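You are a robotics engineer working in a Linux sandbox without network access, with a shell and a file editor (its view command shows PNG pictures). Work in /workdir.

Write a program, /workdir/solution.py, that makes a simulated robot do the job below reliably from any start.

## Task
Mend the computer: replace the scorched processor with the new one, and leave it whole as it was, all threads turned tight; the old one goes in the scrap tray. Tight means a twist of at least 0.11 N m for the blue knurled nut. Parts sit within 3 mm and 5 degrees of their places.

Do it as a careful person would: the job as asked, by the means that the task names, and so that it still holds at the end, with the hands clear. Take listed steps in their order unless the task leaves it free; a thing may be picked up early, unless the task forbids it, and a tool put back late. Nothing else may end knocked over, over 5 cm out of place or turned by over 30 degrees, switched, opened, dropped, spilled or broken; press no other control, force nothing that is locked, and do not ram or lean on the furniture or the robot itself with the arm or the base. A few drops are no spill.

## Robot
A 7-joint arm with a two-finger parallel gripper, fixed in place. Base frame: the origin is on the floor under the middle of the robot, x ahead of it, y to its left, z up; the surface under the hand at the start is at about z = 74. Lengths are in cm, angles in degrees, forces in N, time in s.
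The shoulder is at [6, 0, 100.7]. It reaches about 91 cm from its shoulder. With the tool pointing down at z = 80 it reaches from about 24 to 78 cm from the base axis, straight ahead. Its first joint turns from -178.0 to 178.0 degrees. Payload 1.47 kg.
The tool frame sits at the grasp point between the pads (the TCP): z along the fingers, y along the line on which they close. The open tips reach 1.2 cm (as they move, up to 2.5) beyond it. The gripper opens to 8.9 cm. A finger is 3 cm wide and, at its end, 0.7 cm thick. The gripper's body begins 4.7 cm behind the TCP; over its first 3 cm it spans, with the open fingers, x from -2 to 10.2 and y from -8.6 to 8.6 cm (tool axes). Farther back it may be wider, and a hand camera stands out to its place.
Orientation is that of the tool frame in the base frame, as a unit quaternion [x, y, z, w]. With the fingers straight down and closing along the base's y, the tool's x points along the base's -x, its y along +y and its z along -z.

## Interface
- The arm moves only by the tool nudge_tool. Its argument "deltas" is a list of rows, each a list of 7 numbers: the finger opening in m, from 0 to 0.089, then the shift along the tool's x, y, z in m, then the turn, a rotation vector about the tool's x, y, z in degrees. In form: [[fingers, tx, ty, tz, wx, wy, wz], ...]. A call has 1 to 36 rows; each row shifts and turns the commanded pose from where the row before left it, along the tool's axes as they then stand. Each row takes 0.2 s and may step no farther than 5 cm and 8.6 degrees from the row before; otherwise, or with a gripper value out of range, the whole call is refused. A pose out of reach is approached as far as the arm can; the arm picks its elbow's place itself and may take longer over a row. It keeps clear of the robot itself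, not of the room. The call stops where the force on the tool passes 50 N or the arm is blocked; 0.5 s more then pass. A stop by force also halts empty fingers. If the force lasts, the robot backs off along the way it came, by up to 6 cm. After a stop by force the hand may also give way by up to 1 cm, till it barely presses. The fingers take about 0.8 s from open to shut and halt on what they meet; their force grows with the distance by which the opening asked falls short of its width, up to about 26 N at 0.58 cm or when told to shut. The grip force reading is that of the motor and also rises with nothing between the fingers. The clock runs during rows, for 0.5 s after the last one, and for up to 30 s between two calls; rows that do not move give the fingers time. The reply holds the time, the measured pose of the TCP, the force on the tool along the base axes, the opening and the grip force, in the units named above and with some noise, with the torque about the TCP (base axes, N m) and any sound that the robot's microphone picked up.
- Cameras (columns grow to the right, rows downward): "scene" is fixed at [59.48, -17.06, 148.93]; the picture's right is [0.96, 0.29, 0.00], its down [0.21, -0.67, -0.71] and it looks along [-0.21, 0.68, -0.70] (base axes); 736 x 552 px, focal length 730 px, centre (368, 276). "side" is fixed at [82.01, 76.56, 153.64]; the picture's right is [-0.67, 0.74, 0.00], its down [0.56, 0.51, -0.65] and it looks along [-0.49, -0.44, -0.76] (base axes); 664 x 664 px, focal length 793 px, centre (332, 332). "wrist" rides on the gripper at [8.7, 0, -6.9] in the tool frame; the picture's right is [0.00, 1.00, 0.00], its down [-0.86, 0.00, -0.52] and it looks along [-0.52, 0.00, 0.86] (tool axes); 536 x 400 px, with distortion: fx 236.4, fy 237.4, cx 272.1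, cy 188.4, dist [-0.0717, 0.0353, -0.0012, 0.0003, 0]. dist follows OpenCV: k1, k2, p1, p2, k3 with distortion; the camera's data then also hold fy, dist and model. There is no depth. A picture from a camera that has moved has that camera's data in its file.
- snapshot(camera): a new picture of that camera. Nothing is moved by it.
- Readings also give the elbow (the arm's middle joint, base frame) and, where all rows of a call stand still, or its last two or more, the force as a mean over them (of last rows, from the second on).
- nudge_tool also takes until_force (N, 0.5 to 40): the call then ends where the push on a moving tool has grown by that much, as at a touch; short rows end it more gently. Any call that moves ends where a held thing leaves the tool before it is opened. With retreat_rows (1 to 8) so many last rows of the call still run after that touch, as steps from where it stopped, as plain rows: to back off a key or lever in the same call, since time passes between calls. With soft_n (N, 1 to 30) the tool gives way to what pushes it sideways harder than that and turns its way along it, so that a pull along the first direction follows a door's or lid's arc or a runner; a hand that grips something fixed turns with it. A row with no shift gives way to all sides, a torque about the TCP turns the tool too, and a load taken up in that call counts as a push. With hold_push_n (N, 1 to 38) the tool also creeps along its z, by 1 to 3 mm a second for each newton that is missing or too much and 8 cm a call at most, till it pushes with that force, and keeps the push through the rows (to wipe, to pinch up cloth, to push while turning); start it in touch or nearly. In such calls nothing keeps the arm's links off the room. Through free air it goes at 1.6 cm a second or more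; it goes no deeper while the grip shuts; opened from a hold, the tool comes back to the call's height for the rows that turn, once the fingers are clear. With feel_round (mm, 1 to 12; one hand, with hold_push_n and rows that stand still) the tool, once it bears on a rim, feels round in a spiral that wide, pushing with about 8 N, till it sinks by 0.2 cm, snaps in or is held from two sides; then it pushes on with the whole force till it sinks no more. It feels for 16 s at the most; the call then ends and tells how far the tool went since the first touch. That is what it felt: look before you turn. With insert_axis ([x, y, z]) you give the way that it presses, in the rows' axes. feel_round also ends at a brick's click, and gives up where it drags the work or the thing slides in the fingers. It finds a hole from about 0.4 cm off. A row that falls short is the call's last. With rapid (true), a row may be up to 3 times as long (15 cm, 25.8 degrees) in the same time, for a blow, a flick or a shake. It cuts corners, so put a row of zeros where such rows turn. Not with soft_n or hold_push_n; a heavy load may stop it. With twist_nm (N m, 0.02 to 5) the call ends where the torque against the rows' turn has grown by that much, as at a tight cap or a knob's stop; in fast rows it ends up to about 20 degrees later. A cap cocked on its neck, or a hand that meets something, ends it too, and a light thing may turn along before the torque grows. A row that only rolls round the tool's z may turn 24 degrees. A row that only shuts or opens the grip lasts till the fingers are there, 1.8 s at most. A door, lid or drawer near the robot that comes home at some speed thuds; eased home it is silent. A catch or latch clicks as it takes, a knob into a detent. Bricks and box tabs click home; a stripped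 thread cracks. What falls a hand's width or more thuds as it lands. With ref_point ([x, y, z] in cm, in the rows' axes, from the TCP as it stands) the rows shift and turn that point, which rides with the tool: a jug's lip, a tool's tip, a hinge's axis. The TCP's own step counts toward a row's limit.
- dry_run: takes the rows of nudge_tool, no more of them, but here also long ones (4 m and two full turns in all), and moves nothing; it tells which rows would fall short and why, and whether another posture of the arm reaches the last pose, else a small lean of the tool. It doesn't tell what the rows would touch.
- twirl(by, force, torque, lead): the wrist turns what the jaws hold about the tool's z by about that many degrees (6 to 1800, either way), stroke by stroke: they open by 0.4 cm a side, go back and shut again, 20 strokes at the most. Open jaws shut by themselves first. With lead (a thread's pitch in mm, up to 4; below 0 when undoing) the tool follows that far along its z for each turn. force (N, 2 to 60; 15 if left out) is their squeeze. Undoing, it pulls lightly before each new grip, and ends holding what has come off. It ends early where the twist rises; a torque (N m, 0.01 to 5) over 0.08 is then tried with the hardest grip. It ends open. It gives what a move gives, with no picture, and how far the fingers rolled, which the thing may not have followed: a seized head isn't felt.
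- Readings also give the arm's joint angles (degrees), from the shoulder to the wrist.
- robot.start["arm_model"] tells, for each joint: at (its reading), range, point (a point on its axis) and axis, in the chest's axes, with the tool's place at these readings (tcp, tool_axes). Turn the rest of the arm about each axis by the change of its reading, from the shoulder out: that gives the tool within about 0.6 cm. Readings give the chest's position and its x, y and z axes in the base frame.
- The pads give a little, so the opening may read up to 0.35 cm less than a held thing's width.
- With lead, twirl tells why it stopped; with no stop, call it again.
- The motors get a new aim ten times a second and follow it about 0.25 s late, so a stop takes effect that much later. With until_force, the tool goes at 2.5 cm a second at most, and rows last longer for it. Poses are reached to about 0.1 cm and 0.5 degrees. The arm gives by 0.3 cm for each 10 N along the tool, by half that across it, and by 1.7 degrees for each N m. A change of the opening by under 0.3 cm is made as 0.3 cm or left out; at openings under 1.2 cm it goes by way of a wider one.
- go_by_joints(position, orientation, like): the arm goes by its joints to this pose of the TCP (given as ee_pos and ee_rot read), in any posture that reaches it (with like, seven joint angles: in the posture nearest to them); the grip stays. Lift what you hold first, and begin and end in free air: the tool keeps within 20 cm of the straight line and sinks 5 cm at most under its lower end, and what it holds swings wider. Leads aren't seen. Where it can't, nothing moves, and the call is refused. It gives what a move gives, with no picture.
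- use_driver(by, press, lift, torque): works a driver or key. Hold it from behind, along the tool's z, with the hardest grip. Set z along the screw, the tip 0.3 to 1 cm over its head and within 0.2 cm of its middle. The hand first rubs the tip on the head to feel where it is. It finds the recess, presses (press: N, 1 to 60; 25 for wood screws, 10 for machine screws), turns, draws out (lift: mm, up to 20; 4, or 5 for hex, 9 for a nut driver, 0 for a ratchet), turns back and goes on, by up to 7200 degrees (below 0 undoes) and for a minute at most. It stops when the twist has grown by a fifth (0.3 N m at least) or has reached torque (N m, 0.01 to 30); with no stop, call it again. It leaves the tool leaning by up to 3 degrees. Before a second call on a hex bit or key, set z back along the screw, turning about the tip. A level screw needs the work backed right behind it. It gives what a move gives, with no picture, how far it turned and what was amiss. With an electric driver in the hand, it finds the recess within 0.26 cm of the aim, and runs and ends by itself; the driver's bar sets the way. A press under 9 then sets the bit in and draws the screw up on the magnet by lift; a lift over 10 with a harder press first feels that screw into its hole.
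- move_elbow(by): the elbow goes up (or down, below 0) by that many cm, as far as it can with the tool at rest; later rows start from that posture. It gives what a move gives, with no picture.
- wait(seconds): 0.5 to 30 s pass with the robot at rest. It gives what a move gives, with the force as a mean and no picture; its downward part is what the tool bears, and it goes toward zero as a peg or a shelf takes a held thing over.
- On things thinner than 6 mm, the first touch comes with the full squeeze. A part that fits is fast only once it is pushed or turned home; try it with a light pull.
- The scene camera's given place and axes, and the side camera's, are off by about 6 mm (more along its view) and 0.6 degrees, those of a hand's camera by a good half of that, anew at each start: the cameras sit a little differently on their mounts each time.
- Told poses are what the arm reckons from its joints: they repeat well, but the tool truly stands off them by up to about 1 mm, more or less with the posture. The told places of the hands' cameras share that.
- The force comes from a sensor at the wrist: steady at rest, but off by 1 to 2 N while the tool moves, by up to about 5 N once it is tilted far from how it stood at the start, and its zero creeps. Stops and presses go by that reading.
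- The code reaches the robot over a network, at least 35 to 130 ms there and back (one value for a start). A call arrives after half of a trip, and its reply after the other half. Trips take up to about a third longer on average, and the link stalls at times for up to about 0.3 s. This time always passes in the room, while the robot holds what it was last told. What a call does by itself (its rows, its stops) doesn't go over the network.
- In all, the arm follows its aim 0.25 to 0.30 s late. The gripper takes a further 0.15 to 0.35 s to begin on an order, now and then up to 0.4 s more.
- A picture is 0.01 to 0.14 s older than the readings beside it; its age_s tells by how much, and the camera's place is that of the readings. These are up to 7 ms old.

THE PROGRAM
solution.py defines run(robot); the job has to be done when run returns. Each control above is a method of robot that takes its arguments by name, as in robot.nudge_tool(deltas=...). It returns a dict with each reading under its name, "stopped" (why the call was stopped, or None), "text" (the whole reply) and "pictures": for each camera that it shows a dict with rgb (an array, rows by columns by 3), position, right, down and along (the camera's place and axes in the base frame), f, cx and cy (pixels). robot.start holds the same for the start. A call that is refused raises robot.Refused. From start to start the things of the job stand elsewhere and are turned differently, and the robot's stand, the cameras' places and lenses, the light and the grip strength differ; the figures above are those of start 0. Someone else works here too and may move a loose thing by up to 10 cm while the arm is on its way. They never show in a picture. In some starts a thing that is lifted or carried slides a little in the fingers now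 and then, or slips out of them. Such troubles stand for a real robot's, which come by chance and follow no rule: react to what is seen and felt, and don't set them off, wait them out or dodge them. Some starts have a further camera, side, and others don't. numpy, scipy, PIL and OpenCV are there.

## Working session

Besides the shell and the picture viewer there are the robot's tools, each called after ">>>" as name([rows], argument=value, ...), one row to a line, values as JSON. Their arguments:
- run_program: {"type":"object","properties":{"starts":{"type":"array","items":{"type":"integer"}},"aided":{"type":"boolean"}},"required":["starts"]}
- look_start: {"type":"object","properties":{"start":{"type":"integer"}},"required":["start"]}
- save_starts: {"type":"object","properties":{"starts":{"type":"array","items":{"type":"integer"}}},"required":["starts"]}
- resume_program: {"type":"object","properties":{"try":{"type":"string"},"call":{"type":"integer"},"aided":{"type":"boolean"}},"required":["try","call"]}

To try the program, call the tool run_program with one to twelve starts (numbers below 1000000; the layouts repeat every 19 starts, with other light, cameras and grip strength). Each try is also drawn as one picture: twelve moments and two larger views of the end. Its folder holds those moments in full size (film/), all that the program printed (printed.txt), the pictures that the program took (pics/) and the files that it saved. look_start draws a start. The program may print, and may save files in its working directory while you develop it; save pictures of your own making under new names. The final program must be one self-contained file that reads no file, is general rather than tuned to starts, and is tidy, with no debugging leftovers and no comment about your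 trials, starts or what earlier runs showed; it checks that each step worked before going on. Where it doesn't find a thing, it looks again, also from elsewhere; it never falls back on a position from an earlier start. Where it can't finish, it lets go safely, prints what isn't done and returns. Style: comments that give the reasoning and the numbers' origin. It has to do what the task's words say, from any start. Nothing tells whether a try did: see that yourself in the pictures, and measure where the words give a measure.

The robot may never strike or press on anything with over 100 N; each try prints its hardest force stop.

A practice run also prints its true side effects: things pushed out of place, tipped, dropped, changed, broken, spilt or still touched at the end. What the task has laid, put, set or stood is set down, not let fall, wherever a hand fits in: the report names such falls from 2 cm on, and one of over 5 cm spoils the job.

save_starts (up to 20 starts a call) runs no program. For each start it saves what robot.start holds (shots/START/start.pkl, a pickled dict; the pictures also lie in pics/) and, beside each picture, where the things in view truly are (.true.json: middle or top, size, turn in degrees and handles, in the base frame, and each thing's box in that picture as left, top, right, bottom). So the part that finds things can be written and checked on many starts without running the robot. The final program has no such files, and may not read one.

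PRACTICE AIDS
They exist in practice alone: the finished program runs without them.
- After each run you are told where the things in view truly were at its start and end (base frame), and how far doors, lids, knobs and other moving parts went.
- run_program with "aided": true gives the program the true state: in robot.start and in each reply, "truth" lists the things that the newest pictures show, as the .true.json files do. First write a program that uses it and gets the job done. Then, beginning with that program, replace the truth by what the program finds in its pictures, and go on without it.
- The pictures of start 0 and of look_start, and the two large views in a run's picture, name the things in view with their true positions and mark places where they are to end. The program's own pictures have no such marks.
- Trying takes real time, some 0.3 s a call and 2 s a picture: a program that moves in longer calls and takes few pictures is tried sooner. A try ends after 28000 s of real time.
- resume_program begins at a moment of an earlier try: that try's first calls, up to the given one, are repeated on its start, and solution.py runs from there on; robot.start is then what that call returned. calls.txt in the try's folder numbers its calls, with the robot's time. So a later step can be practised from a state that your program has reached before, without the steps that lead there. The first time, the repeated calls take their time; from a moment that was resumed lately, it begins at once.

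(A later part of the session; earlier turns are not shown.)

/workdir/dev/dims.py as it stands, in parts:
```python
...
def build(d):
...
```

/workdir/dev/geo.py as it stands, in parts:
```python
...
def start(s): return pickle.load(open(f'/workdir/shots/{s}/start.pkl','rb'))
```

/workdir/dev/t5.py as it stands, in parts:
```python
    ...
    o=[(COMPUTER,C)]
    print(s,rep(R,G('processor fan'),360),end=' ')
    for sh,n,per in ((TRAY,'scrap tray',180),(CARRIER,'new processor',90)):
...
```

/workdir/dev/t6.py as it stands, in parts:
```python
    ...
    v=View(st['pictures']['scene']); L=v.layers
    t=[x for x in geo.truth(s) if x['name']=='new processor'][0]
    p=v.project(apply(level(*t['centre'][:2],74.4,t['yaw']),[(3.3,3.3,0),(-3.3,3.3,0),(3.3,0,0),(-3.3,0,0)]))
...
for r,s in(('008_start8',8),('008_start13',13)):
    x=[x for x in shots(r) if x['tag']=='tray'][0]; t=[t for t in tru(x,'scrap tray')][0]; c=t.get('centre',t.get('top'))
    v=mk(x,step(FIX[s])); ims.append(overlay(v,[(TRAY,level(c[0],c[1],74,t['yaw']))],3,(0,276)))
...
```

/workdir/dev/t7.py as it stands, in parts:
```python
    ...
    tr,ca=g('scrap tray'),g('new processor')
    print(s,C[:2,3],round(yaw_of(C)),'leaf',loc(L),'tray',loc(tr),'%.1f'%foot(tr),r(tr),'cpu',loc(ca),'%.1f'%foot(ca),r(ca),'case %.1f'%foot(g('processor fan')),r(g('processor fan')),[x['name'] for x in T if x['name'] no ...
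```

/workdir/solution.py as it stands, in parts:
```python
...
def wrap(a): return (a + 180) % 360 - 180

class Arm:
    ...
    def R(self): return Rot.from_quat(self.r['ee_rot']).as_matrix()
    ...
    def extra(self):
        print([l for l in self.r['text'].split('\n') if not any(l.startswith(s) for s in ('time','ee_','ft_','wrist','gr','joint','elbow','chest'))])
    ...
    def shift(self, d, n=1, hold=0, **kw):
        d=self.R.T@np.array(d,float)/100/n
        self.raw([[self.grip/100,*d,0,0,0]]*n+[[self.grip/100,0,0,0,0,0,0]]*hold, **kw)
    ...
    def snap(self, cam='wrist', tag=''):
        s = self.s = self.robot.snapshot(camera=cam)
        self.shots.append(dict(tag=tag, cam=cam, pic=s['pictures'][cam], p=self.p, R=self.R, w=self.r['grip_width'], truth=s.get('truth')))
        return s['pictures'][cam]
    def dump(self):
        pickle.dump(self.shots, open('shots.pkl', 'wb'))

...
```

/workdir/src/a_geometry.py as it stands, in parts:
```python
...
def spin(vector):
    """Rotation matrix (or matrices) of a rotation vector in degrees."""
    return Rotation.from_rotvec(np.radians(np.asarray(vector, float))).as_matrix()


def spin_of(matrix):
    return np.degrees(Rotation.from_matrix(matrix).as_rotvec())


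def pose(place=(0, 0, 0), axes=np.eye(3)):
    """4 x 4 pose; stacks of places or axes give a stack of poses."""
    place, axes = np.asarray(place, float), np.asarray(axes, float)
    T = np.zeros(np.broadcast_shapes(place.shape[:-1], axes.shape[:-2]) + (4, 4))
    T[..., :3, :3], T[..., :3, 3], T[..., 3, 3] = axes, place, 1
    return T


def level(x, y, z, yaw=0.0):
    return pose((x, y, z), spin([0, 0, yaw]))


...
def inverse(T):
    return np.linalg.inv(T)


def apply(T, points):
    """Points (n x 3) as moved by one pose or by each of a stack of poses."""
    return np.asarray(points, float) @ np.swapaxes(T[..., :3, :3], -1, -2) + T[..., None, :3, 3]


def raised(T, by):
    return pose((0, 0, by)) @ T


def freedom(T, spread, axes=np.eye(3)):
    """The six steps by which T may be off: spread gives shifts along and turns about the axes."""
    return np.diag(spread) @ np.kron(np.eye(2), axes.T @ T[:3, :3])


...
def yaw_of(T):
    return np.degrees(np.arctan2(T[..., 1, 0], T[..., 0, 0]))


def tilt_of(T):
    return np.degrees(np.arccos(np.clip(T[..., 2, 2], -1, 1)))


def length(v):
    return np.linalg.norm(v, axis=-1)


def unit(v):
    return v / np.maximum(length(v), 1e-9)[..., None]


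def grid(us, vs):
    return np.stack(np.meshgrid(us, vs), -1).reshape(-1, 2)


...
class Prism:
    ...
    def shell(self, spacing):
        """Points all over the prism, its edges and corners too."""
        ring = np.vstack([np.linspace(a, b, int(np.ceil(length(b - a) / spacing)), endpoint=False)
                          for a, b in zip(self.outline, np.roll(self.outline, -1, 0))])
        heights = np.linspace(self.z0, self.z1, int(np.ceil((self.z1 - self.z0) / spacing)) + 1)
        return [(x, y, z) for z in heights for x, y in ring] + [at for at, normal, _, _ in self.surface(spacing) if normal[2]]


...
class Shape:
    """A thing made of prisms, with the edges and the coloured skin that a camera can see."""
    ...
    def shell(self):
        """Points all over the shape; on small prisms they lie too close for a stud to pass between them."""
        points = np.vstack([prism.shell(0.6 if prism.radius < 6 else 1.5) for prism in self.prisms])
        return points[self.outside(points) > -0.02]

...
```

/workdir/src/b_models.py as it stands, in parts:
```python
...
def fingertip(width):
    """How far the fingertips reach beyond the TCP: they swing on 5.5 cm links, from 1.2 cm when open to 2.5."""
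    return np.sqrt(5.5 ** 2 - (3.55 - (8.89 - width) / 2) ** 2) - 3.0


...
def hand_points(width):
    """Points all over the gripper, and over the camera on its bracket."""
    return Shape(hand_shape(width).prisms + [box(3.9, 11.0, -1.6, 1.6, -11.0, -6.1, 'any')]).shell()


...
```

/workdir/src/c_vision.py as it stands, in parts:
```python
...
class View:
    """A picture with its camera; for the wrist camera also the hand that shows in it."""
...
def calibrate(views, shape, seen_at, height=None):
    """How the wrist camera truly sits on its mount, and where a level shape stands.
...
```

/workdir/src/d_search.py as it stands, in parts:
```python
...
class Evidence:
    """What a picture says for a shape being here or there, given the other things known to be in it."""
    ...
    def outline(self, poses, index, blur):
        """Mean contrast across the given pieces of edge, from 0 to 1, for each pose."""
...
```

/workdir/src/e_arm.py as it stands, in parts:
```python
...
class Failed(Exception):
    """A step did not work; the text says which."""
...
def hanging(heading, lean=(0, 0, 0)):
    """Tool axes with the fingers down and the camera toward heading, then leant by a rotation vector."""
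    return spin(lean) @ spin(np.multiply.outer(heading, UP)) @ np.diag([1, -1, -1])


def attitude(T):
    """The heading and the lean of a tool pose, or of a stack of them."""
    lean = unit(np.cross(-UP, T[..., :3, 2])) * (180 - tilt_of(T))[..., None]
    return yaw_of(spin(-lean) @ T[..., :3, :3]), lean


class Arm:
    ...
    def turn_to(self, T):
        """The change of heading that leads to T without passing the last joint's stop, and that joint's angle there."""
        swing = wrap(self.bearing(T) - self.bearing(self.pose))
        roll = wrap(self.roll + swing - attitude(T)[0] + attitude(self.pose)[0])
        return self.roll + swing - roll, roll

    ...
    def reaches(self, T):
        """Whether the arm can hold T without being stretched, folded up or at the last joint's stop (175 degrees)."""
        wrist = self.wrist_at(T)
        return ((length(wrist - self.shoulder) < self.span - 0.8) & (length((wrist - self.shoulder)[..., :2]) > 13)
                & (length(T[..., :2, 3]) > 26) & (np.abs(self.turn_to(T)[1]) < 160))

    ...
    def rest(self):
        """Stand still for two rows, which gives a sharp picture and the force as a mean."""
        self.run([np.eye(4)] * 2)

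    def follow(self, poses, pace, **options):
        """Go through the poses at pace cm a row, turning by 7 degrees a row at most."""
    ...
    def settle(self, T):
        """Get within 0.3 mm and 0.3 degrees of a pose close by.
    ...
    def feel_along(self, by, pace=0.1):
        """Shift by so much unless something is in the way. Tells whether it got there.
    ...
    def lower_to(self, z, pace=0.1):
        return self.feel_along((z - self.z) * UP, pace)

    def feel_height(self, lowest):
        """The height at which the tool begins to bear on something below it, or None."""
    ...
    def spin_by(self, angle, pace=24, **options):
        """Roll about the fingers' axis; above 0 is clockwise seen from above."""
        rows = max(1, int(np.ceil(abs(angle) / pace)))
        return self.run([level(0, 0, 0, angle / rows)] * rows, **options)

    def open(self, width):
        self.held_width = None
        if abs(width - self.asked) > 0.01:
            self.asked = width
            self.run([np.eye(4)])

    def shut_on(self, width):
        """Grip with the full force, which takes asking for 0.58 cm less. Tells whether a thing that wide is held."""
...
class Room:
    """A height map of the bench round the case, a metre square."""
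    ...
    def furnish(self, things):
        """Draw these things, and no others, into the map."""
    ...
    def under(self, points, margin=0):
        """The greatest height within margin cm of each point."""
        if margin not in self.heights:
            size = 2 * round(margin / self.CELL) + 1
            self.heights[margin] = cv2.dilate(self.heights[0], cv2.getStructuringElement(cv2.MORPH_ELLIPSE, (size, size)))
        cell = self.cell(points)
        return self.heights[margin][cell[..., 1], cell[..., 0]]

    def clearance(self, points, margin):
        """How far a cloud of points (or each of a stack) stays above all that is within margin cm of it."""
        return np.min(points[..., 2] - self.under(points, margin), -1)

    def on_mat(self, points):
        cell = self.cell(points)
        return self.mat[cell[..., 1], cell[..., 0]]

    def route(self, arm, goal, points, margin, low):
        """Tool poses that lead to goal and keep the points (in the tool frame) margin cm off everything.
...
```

```bash
cd /workdir; cat > src/f_parts.py <<'E'


# ---------------------------------------------------------------- parts and ways to hold them

class Thing:
    """Something on the bench; its pose is None while it is not known."""

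    def __init__(self, name, shape, least_colour, least_share):
        self.name, self.shape, self.pose = name, shape, None
        self.least_colour, self.least_share = least_colour, least_share

    def shows_in(self, fit):
        return fit.colour >= self.least_colour and fit.share >= self.least_share

    def covers(self, T):
        """Whether a pose lies over this thing's outline."""
        return bool(np.all(np.abs((inverse(self.pose) @ T)[:2, 3]) < self.shape.corners.max(0)[:2]))


class Grasp:
    """Tool poses in a part's frame, each with the width that the fingers meet there."""

    def __init__(self, tool, width):
        self.tool, self.width = tool, width


class Part(Thing):
    """A part that is taken out or put in.

    body: half the size of what the fingers can grip. tool: the usual grasp, which also serves at each of the turns.
    seat: its place in the case. entry: how far above that it first meets the studs or the socket's posts.
    inside: a height above the seat that it cannot reach unless it has entered. spot: where it waits, seen from the case.
    """

    def __init__(self, name, shape, body, tool, turns, seat, entry, inside, spot):
        super().__init__(name, shape, 0.1, 0.4)
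        self.body, self.points = np.array(body), shape.shell()
        self.usual = turns @ tool
        self.seat, self.entry, self.inside, self.spot = seat, entry, inside, spot
        self.grasp = None  # the tool's pose in the part's frame while it is held


def nut(side):
    """The fingertips end 3 mm above the fan."""
    return Part('blue nut', NUT, (1.28, 1.28, 0.75), pose((0, 0, 2.0), hanging(180)), TURNS[::3],
                NUT_SEATS[side], 1.05, 0.72, ((-2.5, 2.5)[side], -18))


def fan():
    return Part('fan', FAN, (2.5, 2.5, 0.9), pose((0, 0, 1.68), hanging(180)), TURNS[::18], FAN_SEAT, 1.5, 0.9, (-7.5, -14.5))


def block():
    return Part('cooling block', BLOCK, (2.5, 2.5, 1.7), pose((0, 0, 1.08), hanging(180)), TURNS[::18], BLOCK_SEAT, 6.0, 5.4, (7.5, -14.5))


def chip(name):
    """The gap between the socket's posts is narrower than a finger, so the hand leans by 15 degrees and
    dips one corner of each fingertip into it: to half way down the chip's side, clear of the socket below."""
    axes = hanging(180) @ spin([0, 15, 0])
    tool = pose((0.85, 0, -0.14) - axes @ (-1.5, 0, fingertip(4.0)), axes)
    return Part(name, CHIP, (2.0, 2.0, 0.275), tool, TURNS[::18], CHIP_SEAT, 0.27, 0.08, (0, -14))
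E
cat > src/g_job.py <<'E'


# ---------------------------------------------------------------- the job

TABLE = 74.0  # as told; it is felt more exactly before any work
MAT = Shape([box(-50, 50, -50, 50, -0.1, 0, 'mat')])
PITCH = 0.08  # of the studs' thread; a nut sits on six turns of it
STROKE = 240  # what the last joint turns at a time, 55 degrees short of each stop
GAP = 1.0  # by which the open fingers are wider than a part


class Job:
    def __init__(self, robot):
        self.robot, self.arm, self.room = robot, Arm(robot), None
        self.fixes = {camera: np.eye(4) for camera in robot.start['pictures']}
        self.case, self.tray = Thing('case', CASE, 0.0, 0.5), Thing('scrap tray', TRAY, 0.3, 0.3)
        self.carrier = Thing('carrier', CARRIER, 0.1, 0.4)
        self.nuts, self.fan, self.block = [nut(0), nut(1)], fan(), block()
        self.old, self.new = chip('scorched processor'), chip('new processor')
        self.parts = [*self.nuts, self.fan, self.block, self.old, self.new]
        self.held = None

    # ------------------------------------------------------------ seeing

    def picture(self, camera='wrist'):
        if camera == 'wrist':
            self.arm.rest()
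        hand = (self.arm.pose, self.arm.width) if camera == 'wrist' else ()
        if self.held:
            self.held.pose = self.arm.pose @ inverse(self.held.grasp)
        return View(self.robot.snapshot(camera=camera)['pictures'][camera], self.fixes[camera], *hand)

    def known(self, *but):
        return [(thing.shape, thing.pose) for thing in [self.case, self.tray, self.carrier, *self.parts]
                if thing.pose is not None and thing not in but]

    def evidence(self, thing, views):
        others = self.known(thing) + [(MAT, pose(self.case.pose[:3, 3]))]
        return [Evidence(view, thing.shape, others) for view in views]

    def shift_thing(self, thing, T):
        """Note a thing's new pose; what lies in or on it has gone along."""
        if thing.pose is not None and thing not in self.parts:
            for part in self.parts:
                if part.pose is not None and part is not self.held and thing.covers(part.pose):
                    part.pose = T @ inverse(thing.pose) @ part.pose
        thing.pose = T

    def look(self, thing, views, spread=(0.3, 0.3, 0.02, 0.3, 0.3, 3)):
        """Bring a thing's pose up to date. Tells whether it was seen about where it should be."""
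        fit = Fit(self.evidence(thing, views), thing.pose, freedom(thing.pose, spread))
        if thing.shows_in(fit):
            self.shift_thing(thing, fit.pose)
        return thing.shows_in(fit)

    def above(self, point, z, heading):
        """A pose for looking down on a point, drawn in toward the shoulder if that is out of reach."""
        inward = unit((self.arm.shoulder - point) * (1, 1, 0))
        poses = pose(np.r_[point[:2], z] + np.outer([0, -3, -6, *range(2, 30, 2)], inward), hanging(heading))
        return poses[np.argmax(self.arm.reaches(poses))]

    @property
    def headings(self):
        """Camera to the left of the case, behind it, and to its right. In front it would be at the last joint's stop."""
        return yaw_of(self.case.pose) + np.array([180, 90, 0])

    def views_of(self, point, z):
        views = []
        for heading in self.headings:
            self.go(self.above(point, z, heading))
            views.append(self.picture())
        return views

    def overview(self):
        """The whole mat from 28 cm up, which is above the leaflet."""
        if not self.held:
            self.arm.open(8.89)
        self.go(self.above(apply(self.case.pose, [(0, 0, 0)])[0], self.case.pose[2, 3] + 28, self.headings[1]))
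        return self.picture()

    def places(self, centre, radius, spacing):
        offsets = grid(*[np.arange(-radius, radius + 0.1, spacing)] * 2)
        return np.c_[offsets[length(offsets) <= radius] + centre[:2], np.zeros(np.sum(length(offsets) <= radius))]

    # ------------------------------------------------------------ getting to know the bench

    def first_views(self):
        """Pictures in which the computer may show: the fixed cameras', then the hand's from all along the bench."""
        for camera in self.fixes:
            if camera != 'wrist':
                yield self.picture(camera)
        for bearing in self.arm.bearing(self.arm.pose) + np.array([0, -30, -60, 30, 60]):
            self.go(pose(apply(level(*self.arm.shoulder[:2], TABLE, bearing), [(48, 0, 34)])[0], hanging(bearing)))
            yield self.picture()

    def spot_computer(self, view):
        places = self.places(self.arm.shoulder, 80, 1.5) + (TABLE + 2.5) * UP
        fit = hunt([Evidence(view, COMPUTER, [])], places, raised(TURNS, -2.5), (1, 1, 0.3, 0, 0, 4))[0]
        return fit.pose if fit.share > 0.6 and fit.outline > 0.5 else None

    def meet_computer(self):
        """Find the computer, and use it to true up the wrist camera."""
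        for view in self.first_views():
            self.case.pose = self.spot_computer(view)
            if self.case.pose is None:
                continue
            views, seen_at = [], []
            for u, v, z, side in ((0, 0, 28, 1), (4, 0, 15, 2), (0, 2, 16, 1), (-4, 0, 15, 0)):
                self.go(self.above(apply(self.case.pose, [(u, v, 0)])[0], self.case.pose[2, 3] + z, self.headings[side]))
                views.append(self.picture())
                T = self.case.pose
                fit = Fit([Evidence(views[-1], COMPUTER, [])], T, freedom(T, (0.7, 0.7, 0.5, 0.7, 0.7, 1.5)))
                if fit.share < 0.55:
                    break
                seen_at.append(fit.pose)
                self.case.pose = level(*fit.pose[:3, 3], yaw_of(fit.pose))
            else:
                self.case.pose = calibrate(views[1:], COMPUTER, seen_at[1:])[1]
                self.fixes['wrist'], self.case.pose = calibrate(views[1:], COMPUTER, seen_at[1:], self.feel_table())
                for view in views:
                    view.camera = view.told @ self.fixes['wrist']
                return views
        raise Failed('the computer was not found')

    def feel_table(self):
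        """The table's height as the arm reckons it, from a touch on a nut's top, 9.75 cm above it."""
        top = self.case.pose @ NUT_SEATS[0] @ pose((0, 0, 0.75 + fingertip(1.4)), hanging(180))
        self.arm.open(1.4)
        self.arm.follow([raised(top, 1.2)], 1.5)
        z = self.arm.feel_height(top[2, 3] - 1.2)
        self.arm.shift(3 * UP, 1.5)
        if z is None:
            raise Failed('the nut was not felt')
        return z - fingertip(1.4) - 9.75

    def survey_bench(self):
        views = self.meet_computer()
        for part in self.parts[:-1]:
            part.pose = self.case.pose @ part.seat
        scene = self.picture('scene')
        fit = Fit([Evidence(scene, COMPUTER, [])], self.case.pose, freedom(self.case.pose, (1, 1, 0.3, 0.3, 0.3, 1)))
        scene.camera = self.case.pose @ inverse(fit.pose) @ scene.camera
        self.fixes['scene'] = inverse(scene.told) @ scene.camera
        for thing in (self.tray, self.carrier):
            self.spot(thing, views[:1]) or self.spot(thing, [scene])
        self.room = Room(self.case.pose, views + [scene], self.known())

    def spot(self, thing, views):
        """Look all over the bench for the case, the tray or the carrier."""
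        places = self.places(self.case.pose[:3, 3], 40, 1.0) + (self.case.pose[2, 3] + 1) * UP
        fit = hunt(self.evidence(thing, views), places, raised(TURNS, -1), (0.7, 0.7, 0, 0, 0, 4), 3, 4)[0]
        if thing.shows_in(fit):
            self.shift_thing(thing, fit.pose)
        return thing.shows_in(fit)

    def find(self, thing):
        raise Failed(f'the {thing.name} was not found')

    # ------------------------------------------------------------ moving

    def go(self, goal):
        """Take the hand to a pose, clear of all that is known; with a part in it, low and more slowly."""
        if self.room is None:  # nothing is known yet, but the hand stays above all that is on the bench
            heading, s = attitude(self.arm.pose)[0], np.linspace(0, 1, 25)
            path = pose(self.arm.pose[:3, 3] + np.outer(s, (goal - self.arm.pose)[:3, 3]), hanging(heading + s * self.arm.turn_to(goal)[0]))
        else:
            points = hand_points(round(self.arm.width, 1))
            if self.held:
                points = np.vstack([points, apply(inverse(self.held.grasp), self.held.points)])
            room = self.room.furnish(self.known(self.held))
            path = room.route(self.arm, goal, points, 1.1 if self.held else 1.5, self.held is not None)
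        if not self.arm.follow(path, 1.3 if self.held else 2.5) or length((goal - self.arm.pose)[:3, 3]) > 0.7:
            raise Failed('the hand did not get to its place')

    def choose_grasp(self, part):
        """A tool pose in the part's frame from which the open hand is clear of all else."""
        room, width = self.room.furnish(self.known(part)), 2 * part.body[1]
        poses = part.pose @ part.usual
        free = self.arm.reaches(poses) & (room.clearance(apply(poses, hand_points(round(width + GAP, 1))), 0.15) > 0.03)
        if not free.any():
            raise Failed(f'the {part.name} cannot be gripped')
        turn = np.abs(wrap(attitude(poses)[0] - self.headings[0]))
        return part.usual[np.argmin(turn + 999 * ~free)], width

    def reach_for(self, part):
        """Bring the open fingers round a part, after a last look at it from just above."""
        for _ in range(4):
            if part.pose is None:
                self.find(part)
            grasp, width = self.choose_grasp(part)
            self.arm.open(width + GAP)
            self.go(raised(part.pose @ grasp, 4.5))
            if self.look(part, [self.picture()]):
                T = part.pose @ grasp
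                self.arm.settle(raised(T, 2 * part.body[2] + 0.3))
                if self.arm.lower_to(T[2, 3], 0.25):
                    return grasp, width
                self.arm.shift(4 * UP, 1.0)
            self.find(part)
        raise Failed(f'the {part.name} could not be reached')

    def grip(self, part, grasp, width):
        """Shut the fingers; they push the part to the middle, but leave it as high and as far along as it was."""
        if not self.arm.shut_on(width):
            return False
        off = (inverse(part.pose @ grasp) @ self.arm.pose)[:3, 3]
        self.held, part.grasp = part, grasp @ pose(off * (1, 0, 1))
        return True

    def pick(self, part):
        for _ in range(3):
            grasp, width = self.reach_for(part)
            # A part on the studs is drawn straight off them; 10 N is well below what would lift the case.
            seat = self.case.pose @ part.seat
            rise = seat[2, 3] + part.entry + 0.4 - part.pose[2, 3] if length((part.pose - seat)[:2, 3]) < 2 else 0.4
            if self.grip(part, grasp, width) and self.arm.shift(max(rise, 0.4) * UP, 0.5, until_force=10):
                return
            self.let_go(width)
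        raise Failed(f'the {part.name} could not be lifted')

    def let_go(self, width):
        if self.held:
            self.held.pose, self.held = self.arm.pose @ inverse(self.held.grasp), None
        self.arm.open(width + GAP)
        self.arm.shift(4.5 * UP, 1.0)

    def check_grip(self, view):
        """See how the part sits in the fingers: it may have slid down or tipped between the pads."""
        part, tool = self.held, self.arm.pose
        fit = Fit(self.evidence(part, [view]), part.pose, freedom(part.pose, (0.15, 0.04, 0.3, 0.5, 2, 0.7), tool[:3, :3]))
        if part.shows_in(fit):
            part.pose, part.grasp = fit.pose, inverse(fit.pose) @ tool

    def free_spot(self, part, spots, floor):
        """The first of the spots where the part can lie level on the floor, with room for the open hand."""
        room, hand = self.room.furnish(self.known(part)), hand_points(round(self.arm.held_width + GAP, 1))
        yaw = yaw_of(self.arm.pose @ inverse(part.grasp))
        if part in self.nuts:
            yaw += self.headings[0] - attitude(self.arm.pose)[0]
        for margin in (0.9, 0.3):
            for turn in (0, 30, -30, 60, -60, 90, -90, 180):
                poses = pose(spots + (floor + part.body[2]) * UP, spin([0, 0, yaw + turn]))
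                poses = poses[self.arm.reaches(poses @ part.grasp)]
                poses = poses[room.under(apply(poses, part.points), margin).max(1) < floor + 0.05]
                if floor == room.table:
                    poses = poses[room.on_mat(apply(poses, part.shape.corners)).all(1)]
                for T in poses:
                    if room.clearance(apply(T @ part.grasp, hand), margin) > 0.03:
                        return T
        raise Failed(f'there is no room to put the {part.name} down')

    def set_down(self, part, T):
        """Lower the held part onto a level surface till it bears, and let go."""
        self.go(raised(T @ part.grasp, 1.3))
        self.check_grip(self.picture())
        tool = T @ part.grasp
        self.arm.follow([raised(tool, 0.6)], 0.5)
        self.arm.lower_to(tool[2, 3] - 0.6)
        self.let_go(self.arm.held_width)
        part.pose = T
        if not self.look(part, [self.picture()]):
            self.find(part)

    def nearest_spots(self, point, radius):
        spots = self.places(point, radius, 1.0)
        return spots[np.argsort(length((spots - point)[:, :2]))]

    def park(self, part):
        spots = self.nearest_spots(apply(self.case.pose, [(*part.spot, 0)])[0], 16)
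        self.set_down(part, self.free_spot(part, spots, self.room.table))

    def insert(self, part):
        """Bring the held part down onto its studs or into its socket, and let go.

        The play is half a millimetre, so a miss is tried again, after a new look and a little to each side.
        """
        for aside in np.array([(0, 0), (0, 0), (1, 0), (-1, 0), (0, 1), (0, -1), (2, 0), (-2, 0)]) * 0.06:
            hover = raised(self.case.pose @ part.seat @ part.grasp, part.entry + 1.2)
            self.go(hover) if length((hover - self.arm.pose)[:3, 3]) > 2 else self.arm.follow([hover], 0.8)
            view = self.picture()
            self.check_grip(view)
            if not self.look(self.case, [view], (0.2, 0.2, 0, 0, 0, 1)):
                self.find(self.case)
                continue
            T = self.case.pose @ level(*aside, 0) @ part.seat @ part.grasp
            self.arm.settle(raised(T, part.entry + 0.3))
            if self.arm.lower_to(T[2, 3] + part.inside):
                if part.inside > 1:
                    self.arm.lower_to(T[2, 3] + 0.4, 0.3)
                self.arm.lower_to(T[2, 3] - 0.3)
                return
            self.arm.shift(0.8 * UP, 0.5)
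        raise Failed(f'the {part.name} did not go in')

    def seated(self, part):
        """Whether a part was last seen on its seat, within half of what is allowed."""
        if part.pose is None:
            return False
        off = inverse(self.case.pose @ part.seat) @ part.pose
        return length(off[:3, 3]) < 0.2 and tilt_of(off) < 3 and (part in self.nuts or abs(yaw_of(off)) < 3)

    # ------------------------------------------------------------ threads

    def swing_to(self, roll, place):
        """With open fingers, turn the last joint to an angle and bring the hand to a place."""
        self.arm.spin_by(roll - self.arm.roll)
        self.arm.follow([pose(place, hanging(attitude(self.arm.pose)[0]))], 1)

    def unscrew(self, nut):
        """Turn a nut off its stud; it ends in the hand. From the fifth turn on, a light pull tells whether it is free."""
        grasp, width = self.reach_for(nut)
        place = (nut.pose @ grasp)[:3, 3]
        for stroke in range(15):
            self.swing_to(STROKE / 2, place + min(stroke, 9) * STROKE / 360 * PITCH * UP)
            if not self.arm.shut_on(width):
                break
            self.arm.spin_by(-STROKE)
            nut.grasp = nut.usual[0]
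            if stroke >= 7:
                self.held = nut
                if self.arm.feel_along(0.5 * UP):
                    self.arm.shift(0.4 * UP, 0.4)
                    return
                self.held = None
            self.arm.open(width + GAP)
        self.let_go(width)
        raise Failed('a nut did not come off')

    def screw_down(self, nut):
        """Turn a nut that sits on the start of its thread until it is tight."""
        width, seat = 2 * nut.body[1], self.case.pose @ nut.seat @ nut.usual[0]
        self.held = None
        self.arm.open(width + GAP)
        for stroke in range(16):
            self.swing_to(-STROKE / 2, seat[:3, 3] + max(0.5 - stroke * STROKE / 360 * PITCH, 0) * UP)
            if not self.arm.shut_on(width):
                break
            self.arm.shift(-0.05 * UP, 1)
            free = self.arm.spin_by(STROKE, 24, twist_nm=0.12) if stroke < 7 else self.arm.spin_by(STROKE, 7, twist_nm=0.16)
            self.arm.rest()
            self.arm.open(width + GAP)
            if not free:
                break
        self.let_go(width)
        nut.pose = self.case.pose @ nut.seat
        return self.look(nut, [self.picture()])

    # ------------------------------------------------------------ the steps

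    def take_off(self, part):
        self.unscrew(part) if part in self.nuts else self.pick(part)
        self.park(part)

    def scrap(self, part):
        self.pick(part)
        self.set_down(part, self.free_spot(part, self.nearest_spots(self.tray.pose[:3, 3], 4), self.room.table + 0.4))

    def put_on(self, part):
        self.pick(part)
        self.insert(part)
        if part in self.nuts:
            self.screw_down(part)
        else:
            self.let_go(self.arm.held_width)
            part.pose = self.case.pose @ part.seat
            self.look(part, [self.picture()])

    def meet_new(self):
        top = raised(self.carrier.pose, 2.08)
        self.arm.open(8.89)
        self.go(self.above(top[:3, 3], top[2, 3] + 9, self.headings[0]))
        evidence = self.evidence(self.new, [self.picture()])
        fit = max((Fit(evidence, T, freedom(T, (0.5, 0.5, 0, 0, 0, 4))) for T in top @ TURNS[::9]), key=lambda fit: fit.score)
        self.new.pose = fit.pose

    def mend(self):
        self.survey_bench()
        self.meet_new()
        for part in (*self.nuts, self.fan, self.block):
            self.take_off(part)
        self.scrap(self.old)
        for part in (self.new, self.block, self.fan, *self.nuts):
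            self.put_on(part)
        self.overview()


def run(robot):
    job = Job(robot)
    job.mend()
E
cat > dev/hooks.py <<'E'


# ================= development hooks (not part of the program)
import pickle as _pk, time as _tm, traceback as _tb
_LOG=open('log.txt','w'); _SH=[]; _ST={}
def _log(*a): print(*a,file=_LOG); _LOG.flush()
def _f(x,n=2): return np.round(np.asarray(x,float),n).tolist()
_NAMES={id(NUT):('nut',['blue knurled nut']),id(FAN):('fan',['processor fan']),id(BLOCK):('block',['finned cooling block']),id(CHIP):('chip',['new processor','scorched processor']),
 id(CASE):('case',['open computer case']),id(COMPUTER):('comp',['open computer case']),id(TRAY):('tray',['scrap tray']),id(CARRIER):('carrier',['processor carrier'])}
def _err(shape,T):
    c=[t for t in _ST.get('truth') or [] if t['name'] in _NAMES[id(shape)][1] and 'centre' in t]
    if not c: return ''
    t=min(c,key=lambda t:length(np.array(t['centre'])-T[:3,3])); d=T[:3,3]-t['centre']
    return f"err {_f(d if shape in (NUT,FAN,BLOCK,CHIP) else d[:2])} yaw {wrap(yaw_of(T)-t['yaw']):.1f} ttilt {t['tilt']}"
class _R:
    def __init__(s,r): s.r=r; s.start=r.start; s.Refused=r.Refused; s.n=0; s.t=r.start['time_s']
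    def nudge_tool(s,**k):
        r=s.r.nudge_tool(**k); s.n+=1; s.t=r['time_s']; s.last=r
        o={a:b for a,b in k.items() if a!='deltas'}
        if o or r['stopped'] or _ST.get('verbose'): _log(f"   #{s.n} t{s.t:.0f} rows {len(k['deltas'])} {o} p{r['ee_pos']} F{r['ft_force']} T{r['wrist_torque'][2]} w{r['grip_width']} g{r['grasp_force']} j7 {r['joint angles'][6]}",(r['stopped'] or '')[:70])
        return r
    def snapshot(s,camera):
        r=s.r.snapshot(camera=camera); s.n+=1; t=r.get('truth'); _ST['truth']=t['things'] if isinstance(t,dict) else t
        j=_ST['job']; _SH.append(dict(tag=_ST.get('tag',''),cam=camera,pic=r['pictures'][camera],p=j.arm.pose[:3,3],R=j.arm.pose[:3,:3],w=j.arm.width,truth=_ST['truth'],fix=j.fixes[camera],
            known={k:x.pose for k,x in enumerate([j.case,j.tray,j.carrier,*j.parts])},held=j.parts.index(j.held)+3 if j.held else None))
        return r
    def __getattr__(s,a): s.n+=1; return getattr(s.r,a)
_fit0=Fit.__init__
def _fit1(s,ev,T,steps):
    _fit0(s,ev,T,steps); sh=ev[0].shape; d=inverse(T)@s.pose
    if not _ST.get('hunt'): _log(f"  fit[{len(_SH)-1}] {_NAMES[id(sh)][0]} c{s.colour:.2f} o{s.outline:.2f} s{s.share:.2f} moved {_f(d[:3,3])} {_f(spin_of(d[:3,:3]),1)}",_err(sh,s.pose))
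Fit.__init__=_fit1
_hunt0=hunt
def hunt(ev,*a,**k):
    _ST['hunt']=1; t=_tm.time(); R=_hunt0(ev,*a,**k); _ST['hunt']=0
    for s in R[:3]: _log(f"  hunt[{len(_SH)-1}] {_NAMES[id(ev[0].shape)][0]} c{s.colour:.2f} o{s.outline:.2f} s{s.share:.2f} at {_f(s.pose[:3,3],1)} tilt {tilt_of(s.pose):.0f}",_err(ev[0].shape,s.pose),'%.1fs'%(_tm.time()-t))
    return R
def _wrap(name):
    f=getattr(Job,name)
    def g(s,*a,**k):
        _ST['tag']=name; _log(f"{name} {a[0].name if a and hasattr(a[0],'name') else ''} #{s.robot.n} t{s.robot.t:.0f}")
        try: return f(s,*a,**k)
        except (Failed,Dropped) as e:
            if not getattr(e,'seen',0): e.seen=1; _log(f"!! {type(e).__name__} in {name}: {e} #{s.robot.n} p{_f(s.arm.pose[:3,3],1)}"); print(f"{type(e).__name__} in {name} {a[0].name if a and hasattr(a[0],'name') else ''}: {e}")
            raise
    setattr(Job,name,g)
for _n in 'survey_bench feel_table find pick set_down insert unscrew screw_down overview meet_new'.split():
    if hasattr(Job,_n): _wrap(_n)
_set0=Arm.settle
def _set1(s,T):
    n=s.robot.n; _set0(s,T); _log(f"  settle {s.robot.n-n} calls left {_f((T-s.pose)[:3,3])} {_f(spin_of(s.pose[:3,:3].T@T[:3,:3]),1)} target {_f(T[:3,3])}")
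Arm.settle=_set1
_job0=Job.__init__
def _job1(s,r): _ST['job']=s; _job0(s,r)
Job.__init__=_job1
_run0=run
def run(robot):
    r=_R(robot)
    try: _run0(r)
    except Exception: _log(_tb.format_exc()); print(_tb.format_exc()[-600:])
    finally:
        _log('fix',_f(_ST['job'].fixes['wrist'][:3,3]),'table',_ST['job'].room and _ST['job'].room.table); print('calls',r.n,'time',r.t); _pk.dump(_SH,open('shots.pkl','wb'))
E
cat > build.sh <<'E'
#!/bin/bash
# build.sh            -> the clean program;  build.sh dev [extra.py] -> with logging hooks
cd /workdir; cat src/*.py > solution.py
[ "$1" = dev ] && cat dev/hooks.py >> solution.py
[ -n "$2" ] && cat dev/$2 >> solution.py
python3 -m py_compile solution.py && rm -rf __pycache__
E
chmod +x build.sh; ./build.sh dev; python3 -m pyflakes solution.py 2>&1 | head
```

```text
python3.13: No module named pyflakes
```

>>> run_program(starts=[0,7], aided=true)

```text
start 0: the program ran to its end; ended at 526 s after 373 calls; force stops 0; side effects: pc processor is still touched; picture: runs/016_start0/film.png
truly, at the start (base frame, cm): new processor middle [29.5, 57.1, 76.1], turned -33.0 degrees; finned cooling block middle [40.7, 40.7, 78.7], turned -45.0 degrees; processor fan middle [40.7, 40.7, 81.3], turned -45.0 degrees; blue knurled nut middle [37.4, 43.9, 83.0], turned -45.0 degrees; blue knurled nut middle [43.9, 37.4, 83.0], turned -45.0 degrees; scrap tray top [61.8, 30.0, 74.4], turned -45.0 degrees; processor carrier middle [29.5, 57.1, 74.9], turned -33.0 degrees
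truly, at the end (base frame, cm): new processor middle [40.5, 40.5, 77.5], turned -45.0 degrees; finned cooling block middle [36.8, 23.2, 75.7], turned -46.0 degrees; processor fan middle [23.2, 36.6, 74.9], turned -46.0 degrees; blue knurled nut middle [26.3, 29.5, 74.7], turned 151.0 degrees; blue knurled nut middle [29.9, 26.0, 74.7], turned 151.0 degrees; scorched processor middle [61.9, 30.4, 74.7], turned -105.0 degrees; scrap tray top [61.8, 30.0, 74.4], turned -45.0 degrees; open computer case middle [40.5, 40.5, 78.6], turned -45.0 degrees; processor carrier middle [29.5, 57.1, 74.9], turned -33.0 degrees; scrap tray middle [61.8, 30.0, 75.2], turned -45.0 degrees; computer leaflet middle [63.9, 58.1, 87.3], turned -31.0 degrees
Failed in insert new processor: the new processor did not go in
Traceback (most recent call last):
  File "solution.py", line 1338, in run
    try: _run0(r)
         ~~~~~^^^
  File "solution.py", line 1279, in run
    job.mend()
    ~~~~~~~~^^
  File "solution.py", line 1273, in mend
    self.put_on(part)
    ~~~~~~~~~~~^^^^^^
  File "solution.py", line 1250, in put_on
    self.insert(part)
    ~~~~~~~~~~~^^^^^^
  File "solution.py", line 1321, in g
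    try: return f(s,*a,**k)
                ~^^^^^^^^^^
  File "solution.py", line 1183, in insert
    raise Failed(f'the {part.name} did not go in')
<run_path>.Failed: the new processor did not go in

calls 373 time 525.6

start 7: the program ran to its end; ended at 362 s after 225 calls; force stops 0; side effects: none; picture: runs/016_start7/film.png
truly, at the start (base frame, cm): new processor middle [30.2, 61.8, 76.1], turned -44.0 degrees; finned cooling block middle [33.6, 40.7, 78.7], turned -45.0 degrees; processor fan middle [33.6, 40.7, 81.3], turned -45.0 degrees; blue knurled nut middle [30.3, 43.9, 83.0], turned -45.0 degrees; blue knurled nut middle [36.8, 37.4, 83.0], turned -45.0 degrees; scrap tray top [44.6, 21.4, 74.4], turned -85.0 degrees; open computer case middle [33.6, 40.7, 78.6], turned -45.0 degrees; scrap tray middle [44.6, 21.4, 75.2], turned -85.0 degrees; processor carrier middle [30.2, 61.8, 74.9], turned -44.0 degrees; computer leaflet middle [55.4, 61.3, 87.3], turned -41.0 degrees
truly, at the end (base frame, cm): new processor middle [30.2, 61.8, 76.1], turned -44.0 degrees; finned cooling block middle [29.7, 23.1, 75.7], turned -45.0 degrees; processor fan middle [16.1, 36.7, 74.9], turned -45.0 degrees; blue knurled nut middle [19.1, 29.7, 74.7], turned -92.0 degrees; blue knurled nut middle [22.7, 26.2, 74.7], turned 151.0 degrees; scorched processor middle [33.6, 40.6, 76.8], turned -45.0 degrees; scrap tray top [44.6, 21.4, 74.4], turned -85.0 degrees; open computer case middle [33.6, 40.6, 78.6], turned -45.0 degrees; processor carrier middle [30.2, 61.8, 74.9], turned -44.0 degrees; scrap tray middle [44.6, 21.4, 75.2], turned -85.0 degrees; computer leaflet middle [55.4, 61.3, 87.3], turned -41.0 degrees
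Failed in find scorched processor: the scorched processor was not found
 1245, in scrap
    self.pick(part)
    ~~~~~~~~~^^^^^^
  File "solution.py", line 1321, in g
    try: return f(s,*a,**k)
                ~^^^^^^^^^^
  File "solution.py", line 1102, in pick
    grasp, width = self.reach_for(part)
                   ~~~~~~~~~~~~~~^^^^^^
  File "solution.py", line 1089, in reach_for
    self.find(part)
    ~~~~~~~~~^^^^^^
  File "solution.py", line 1321, in g
    try: return f(s,*a,**k)
                ~^^^^^^^^^^
  File "solution.py", line 1047, in find
    raise Failed(f'the {thing.name} was not found')
<run_path>.Failed: the scorched processor was not found

calls 225 time 361.4
```

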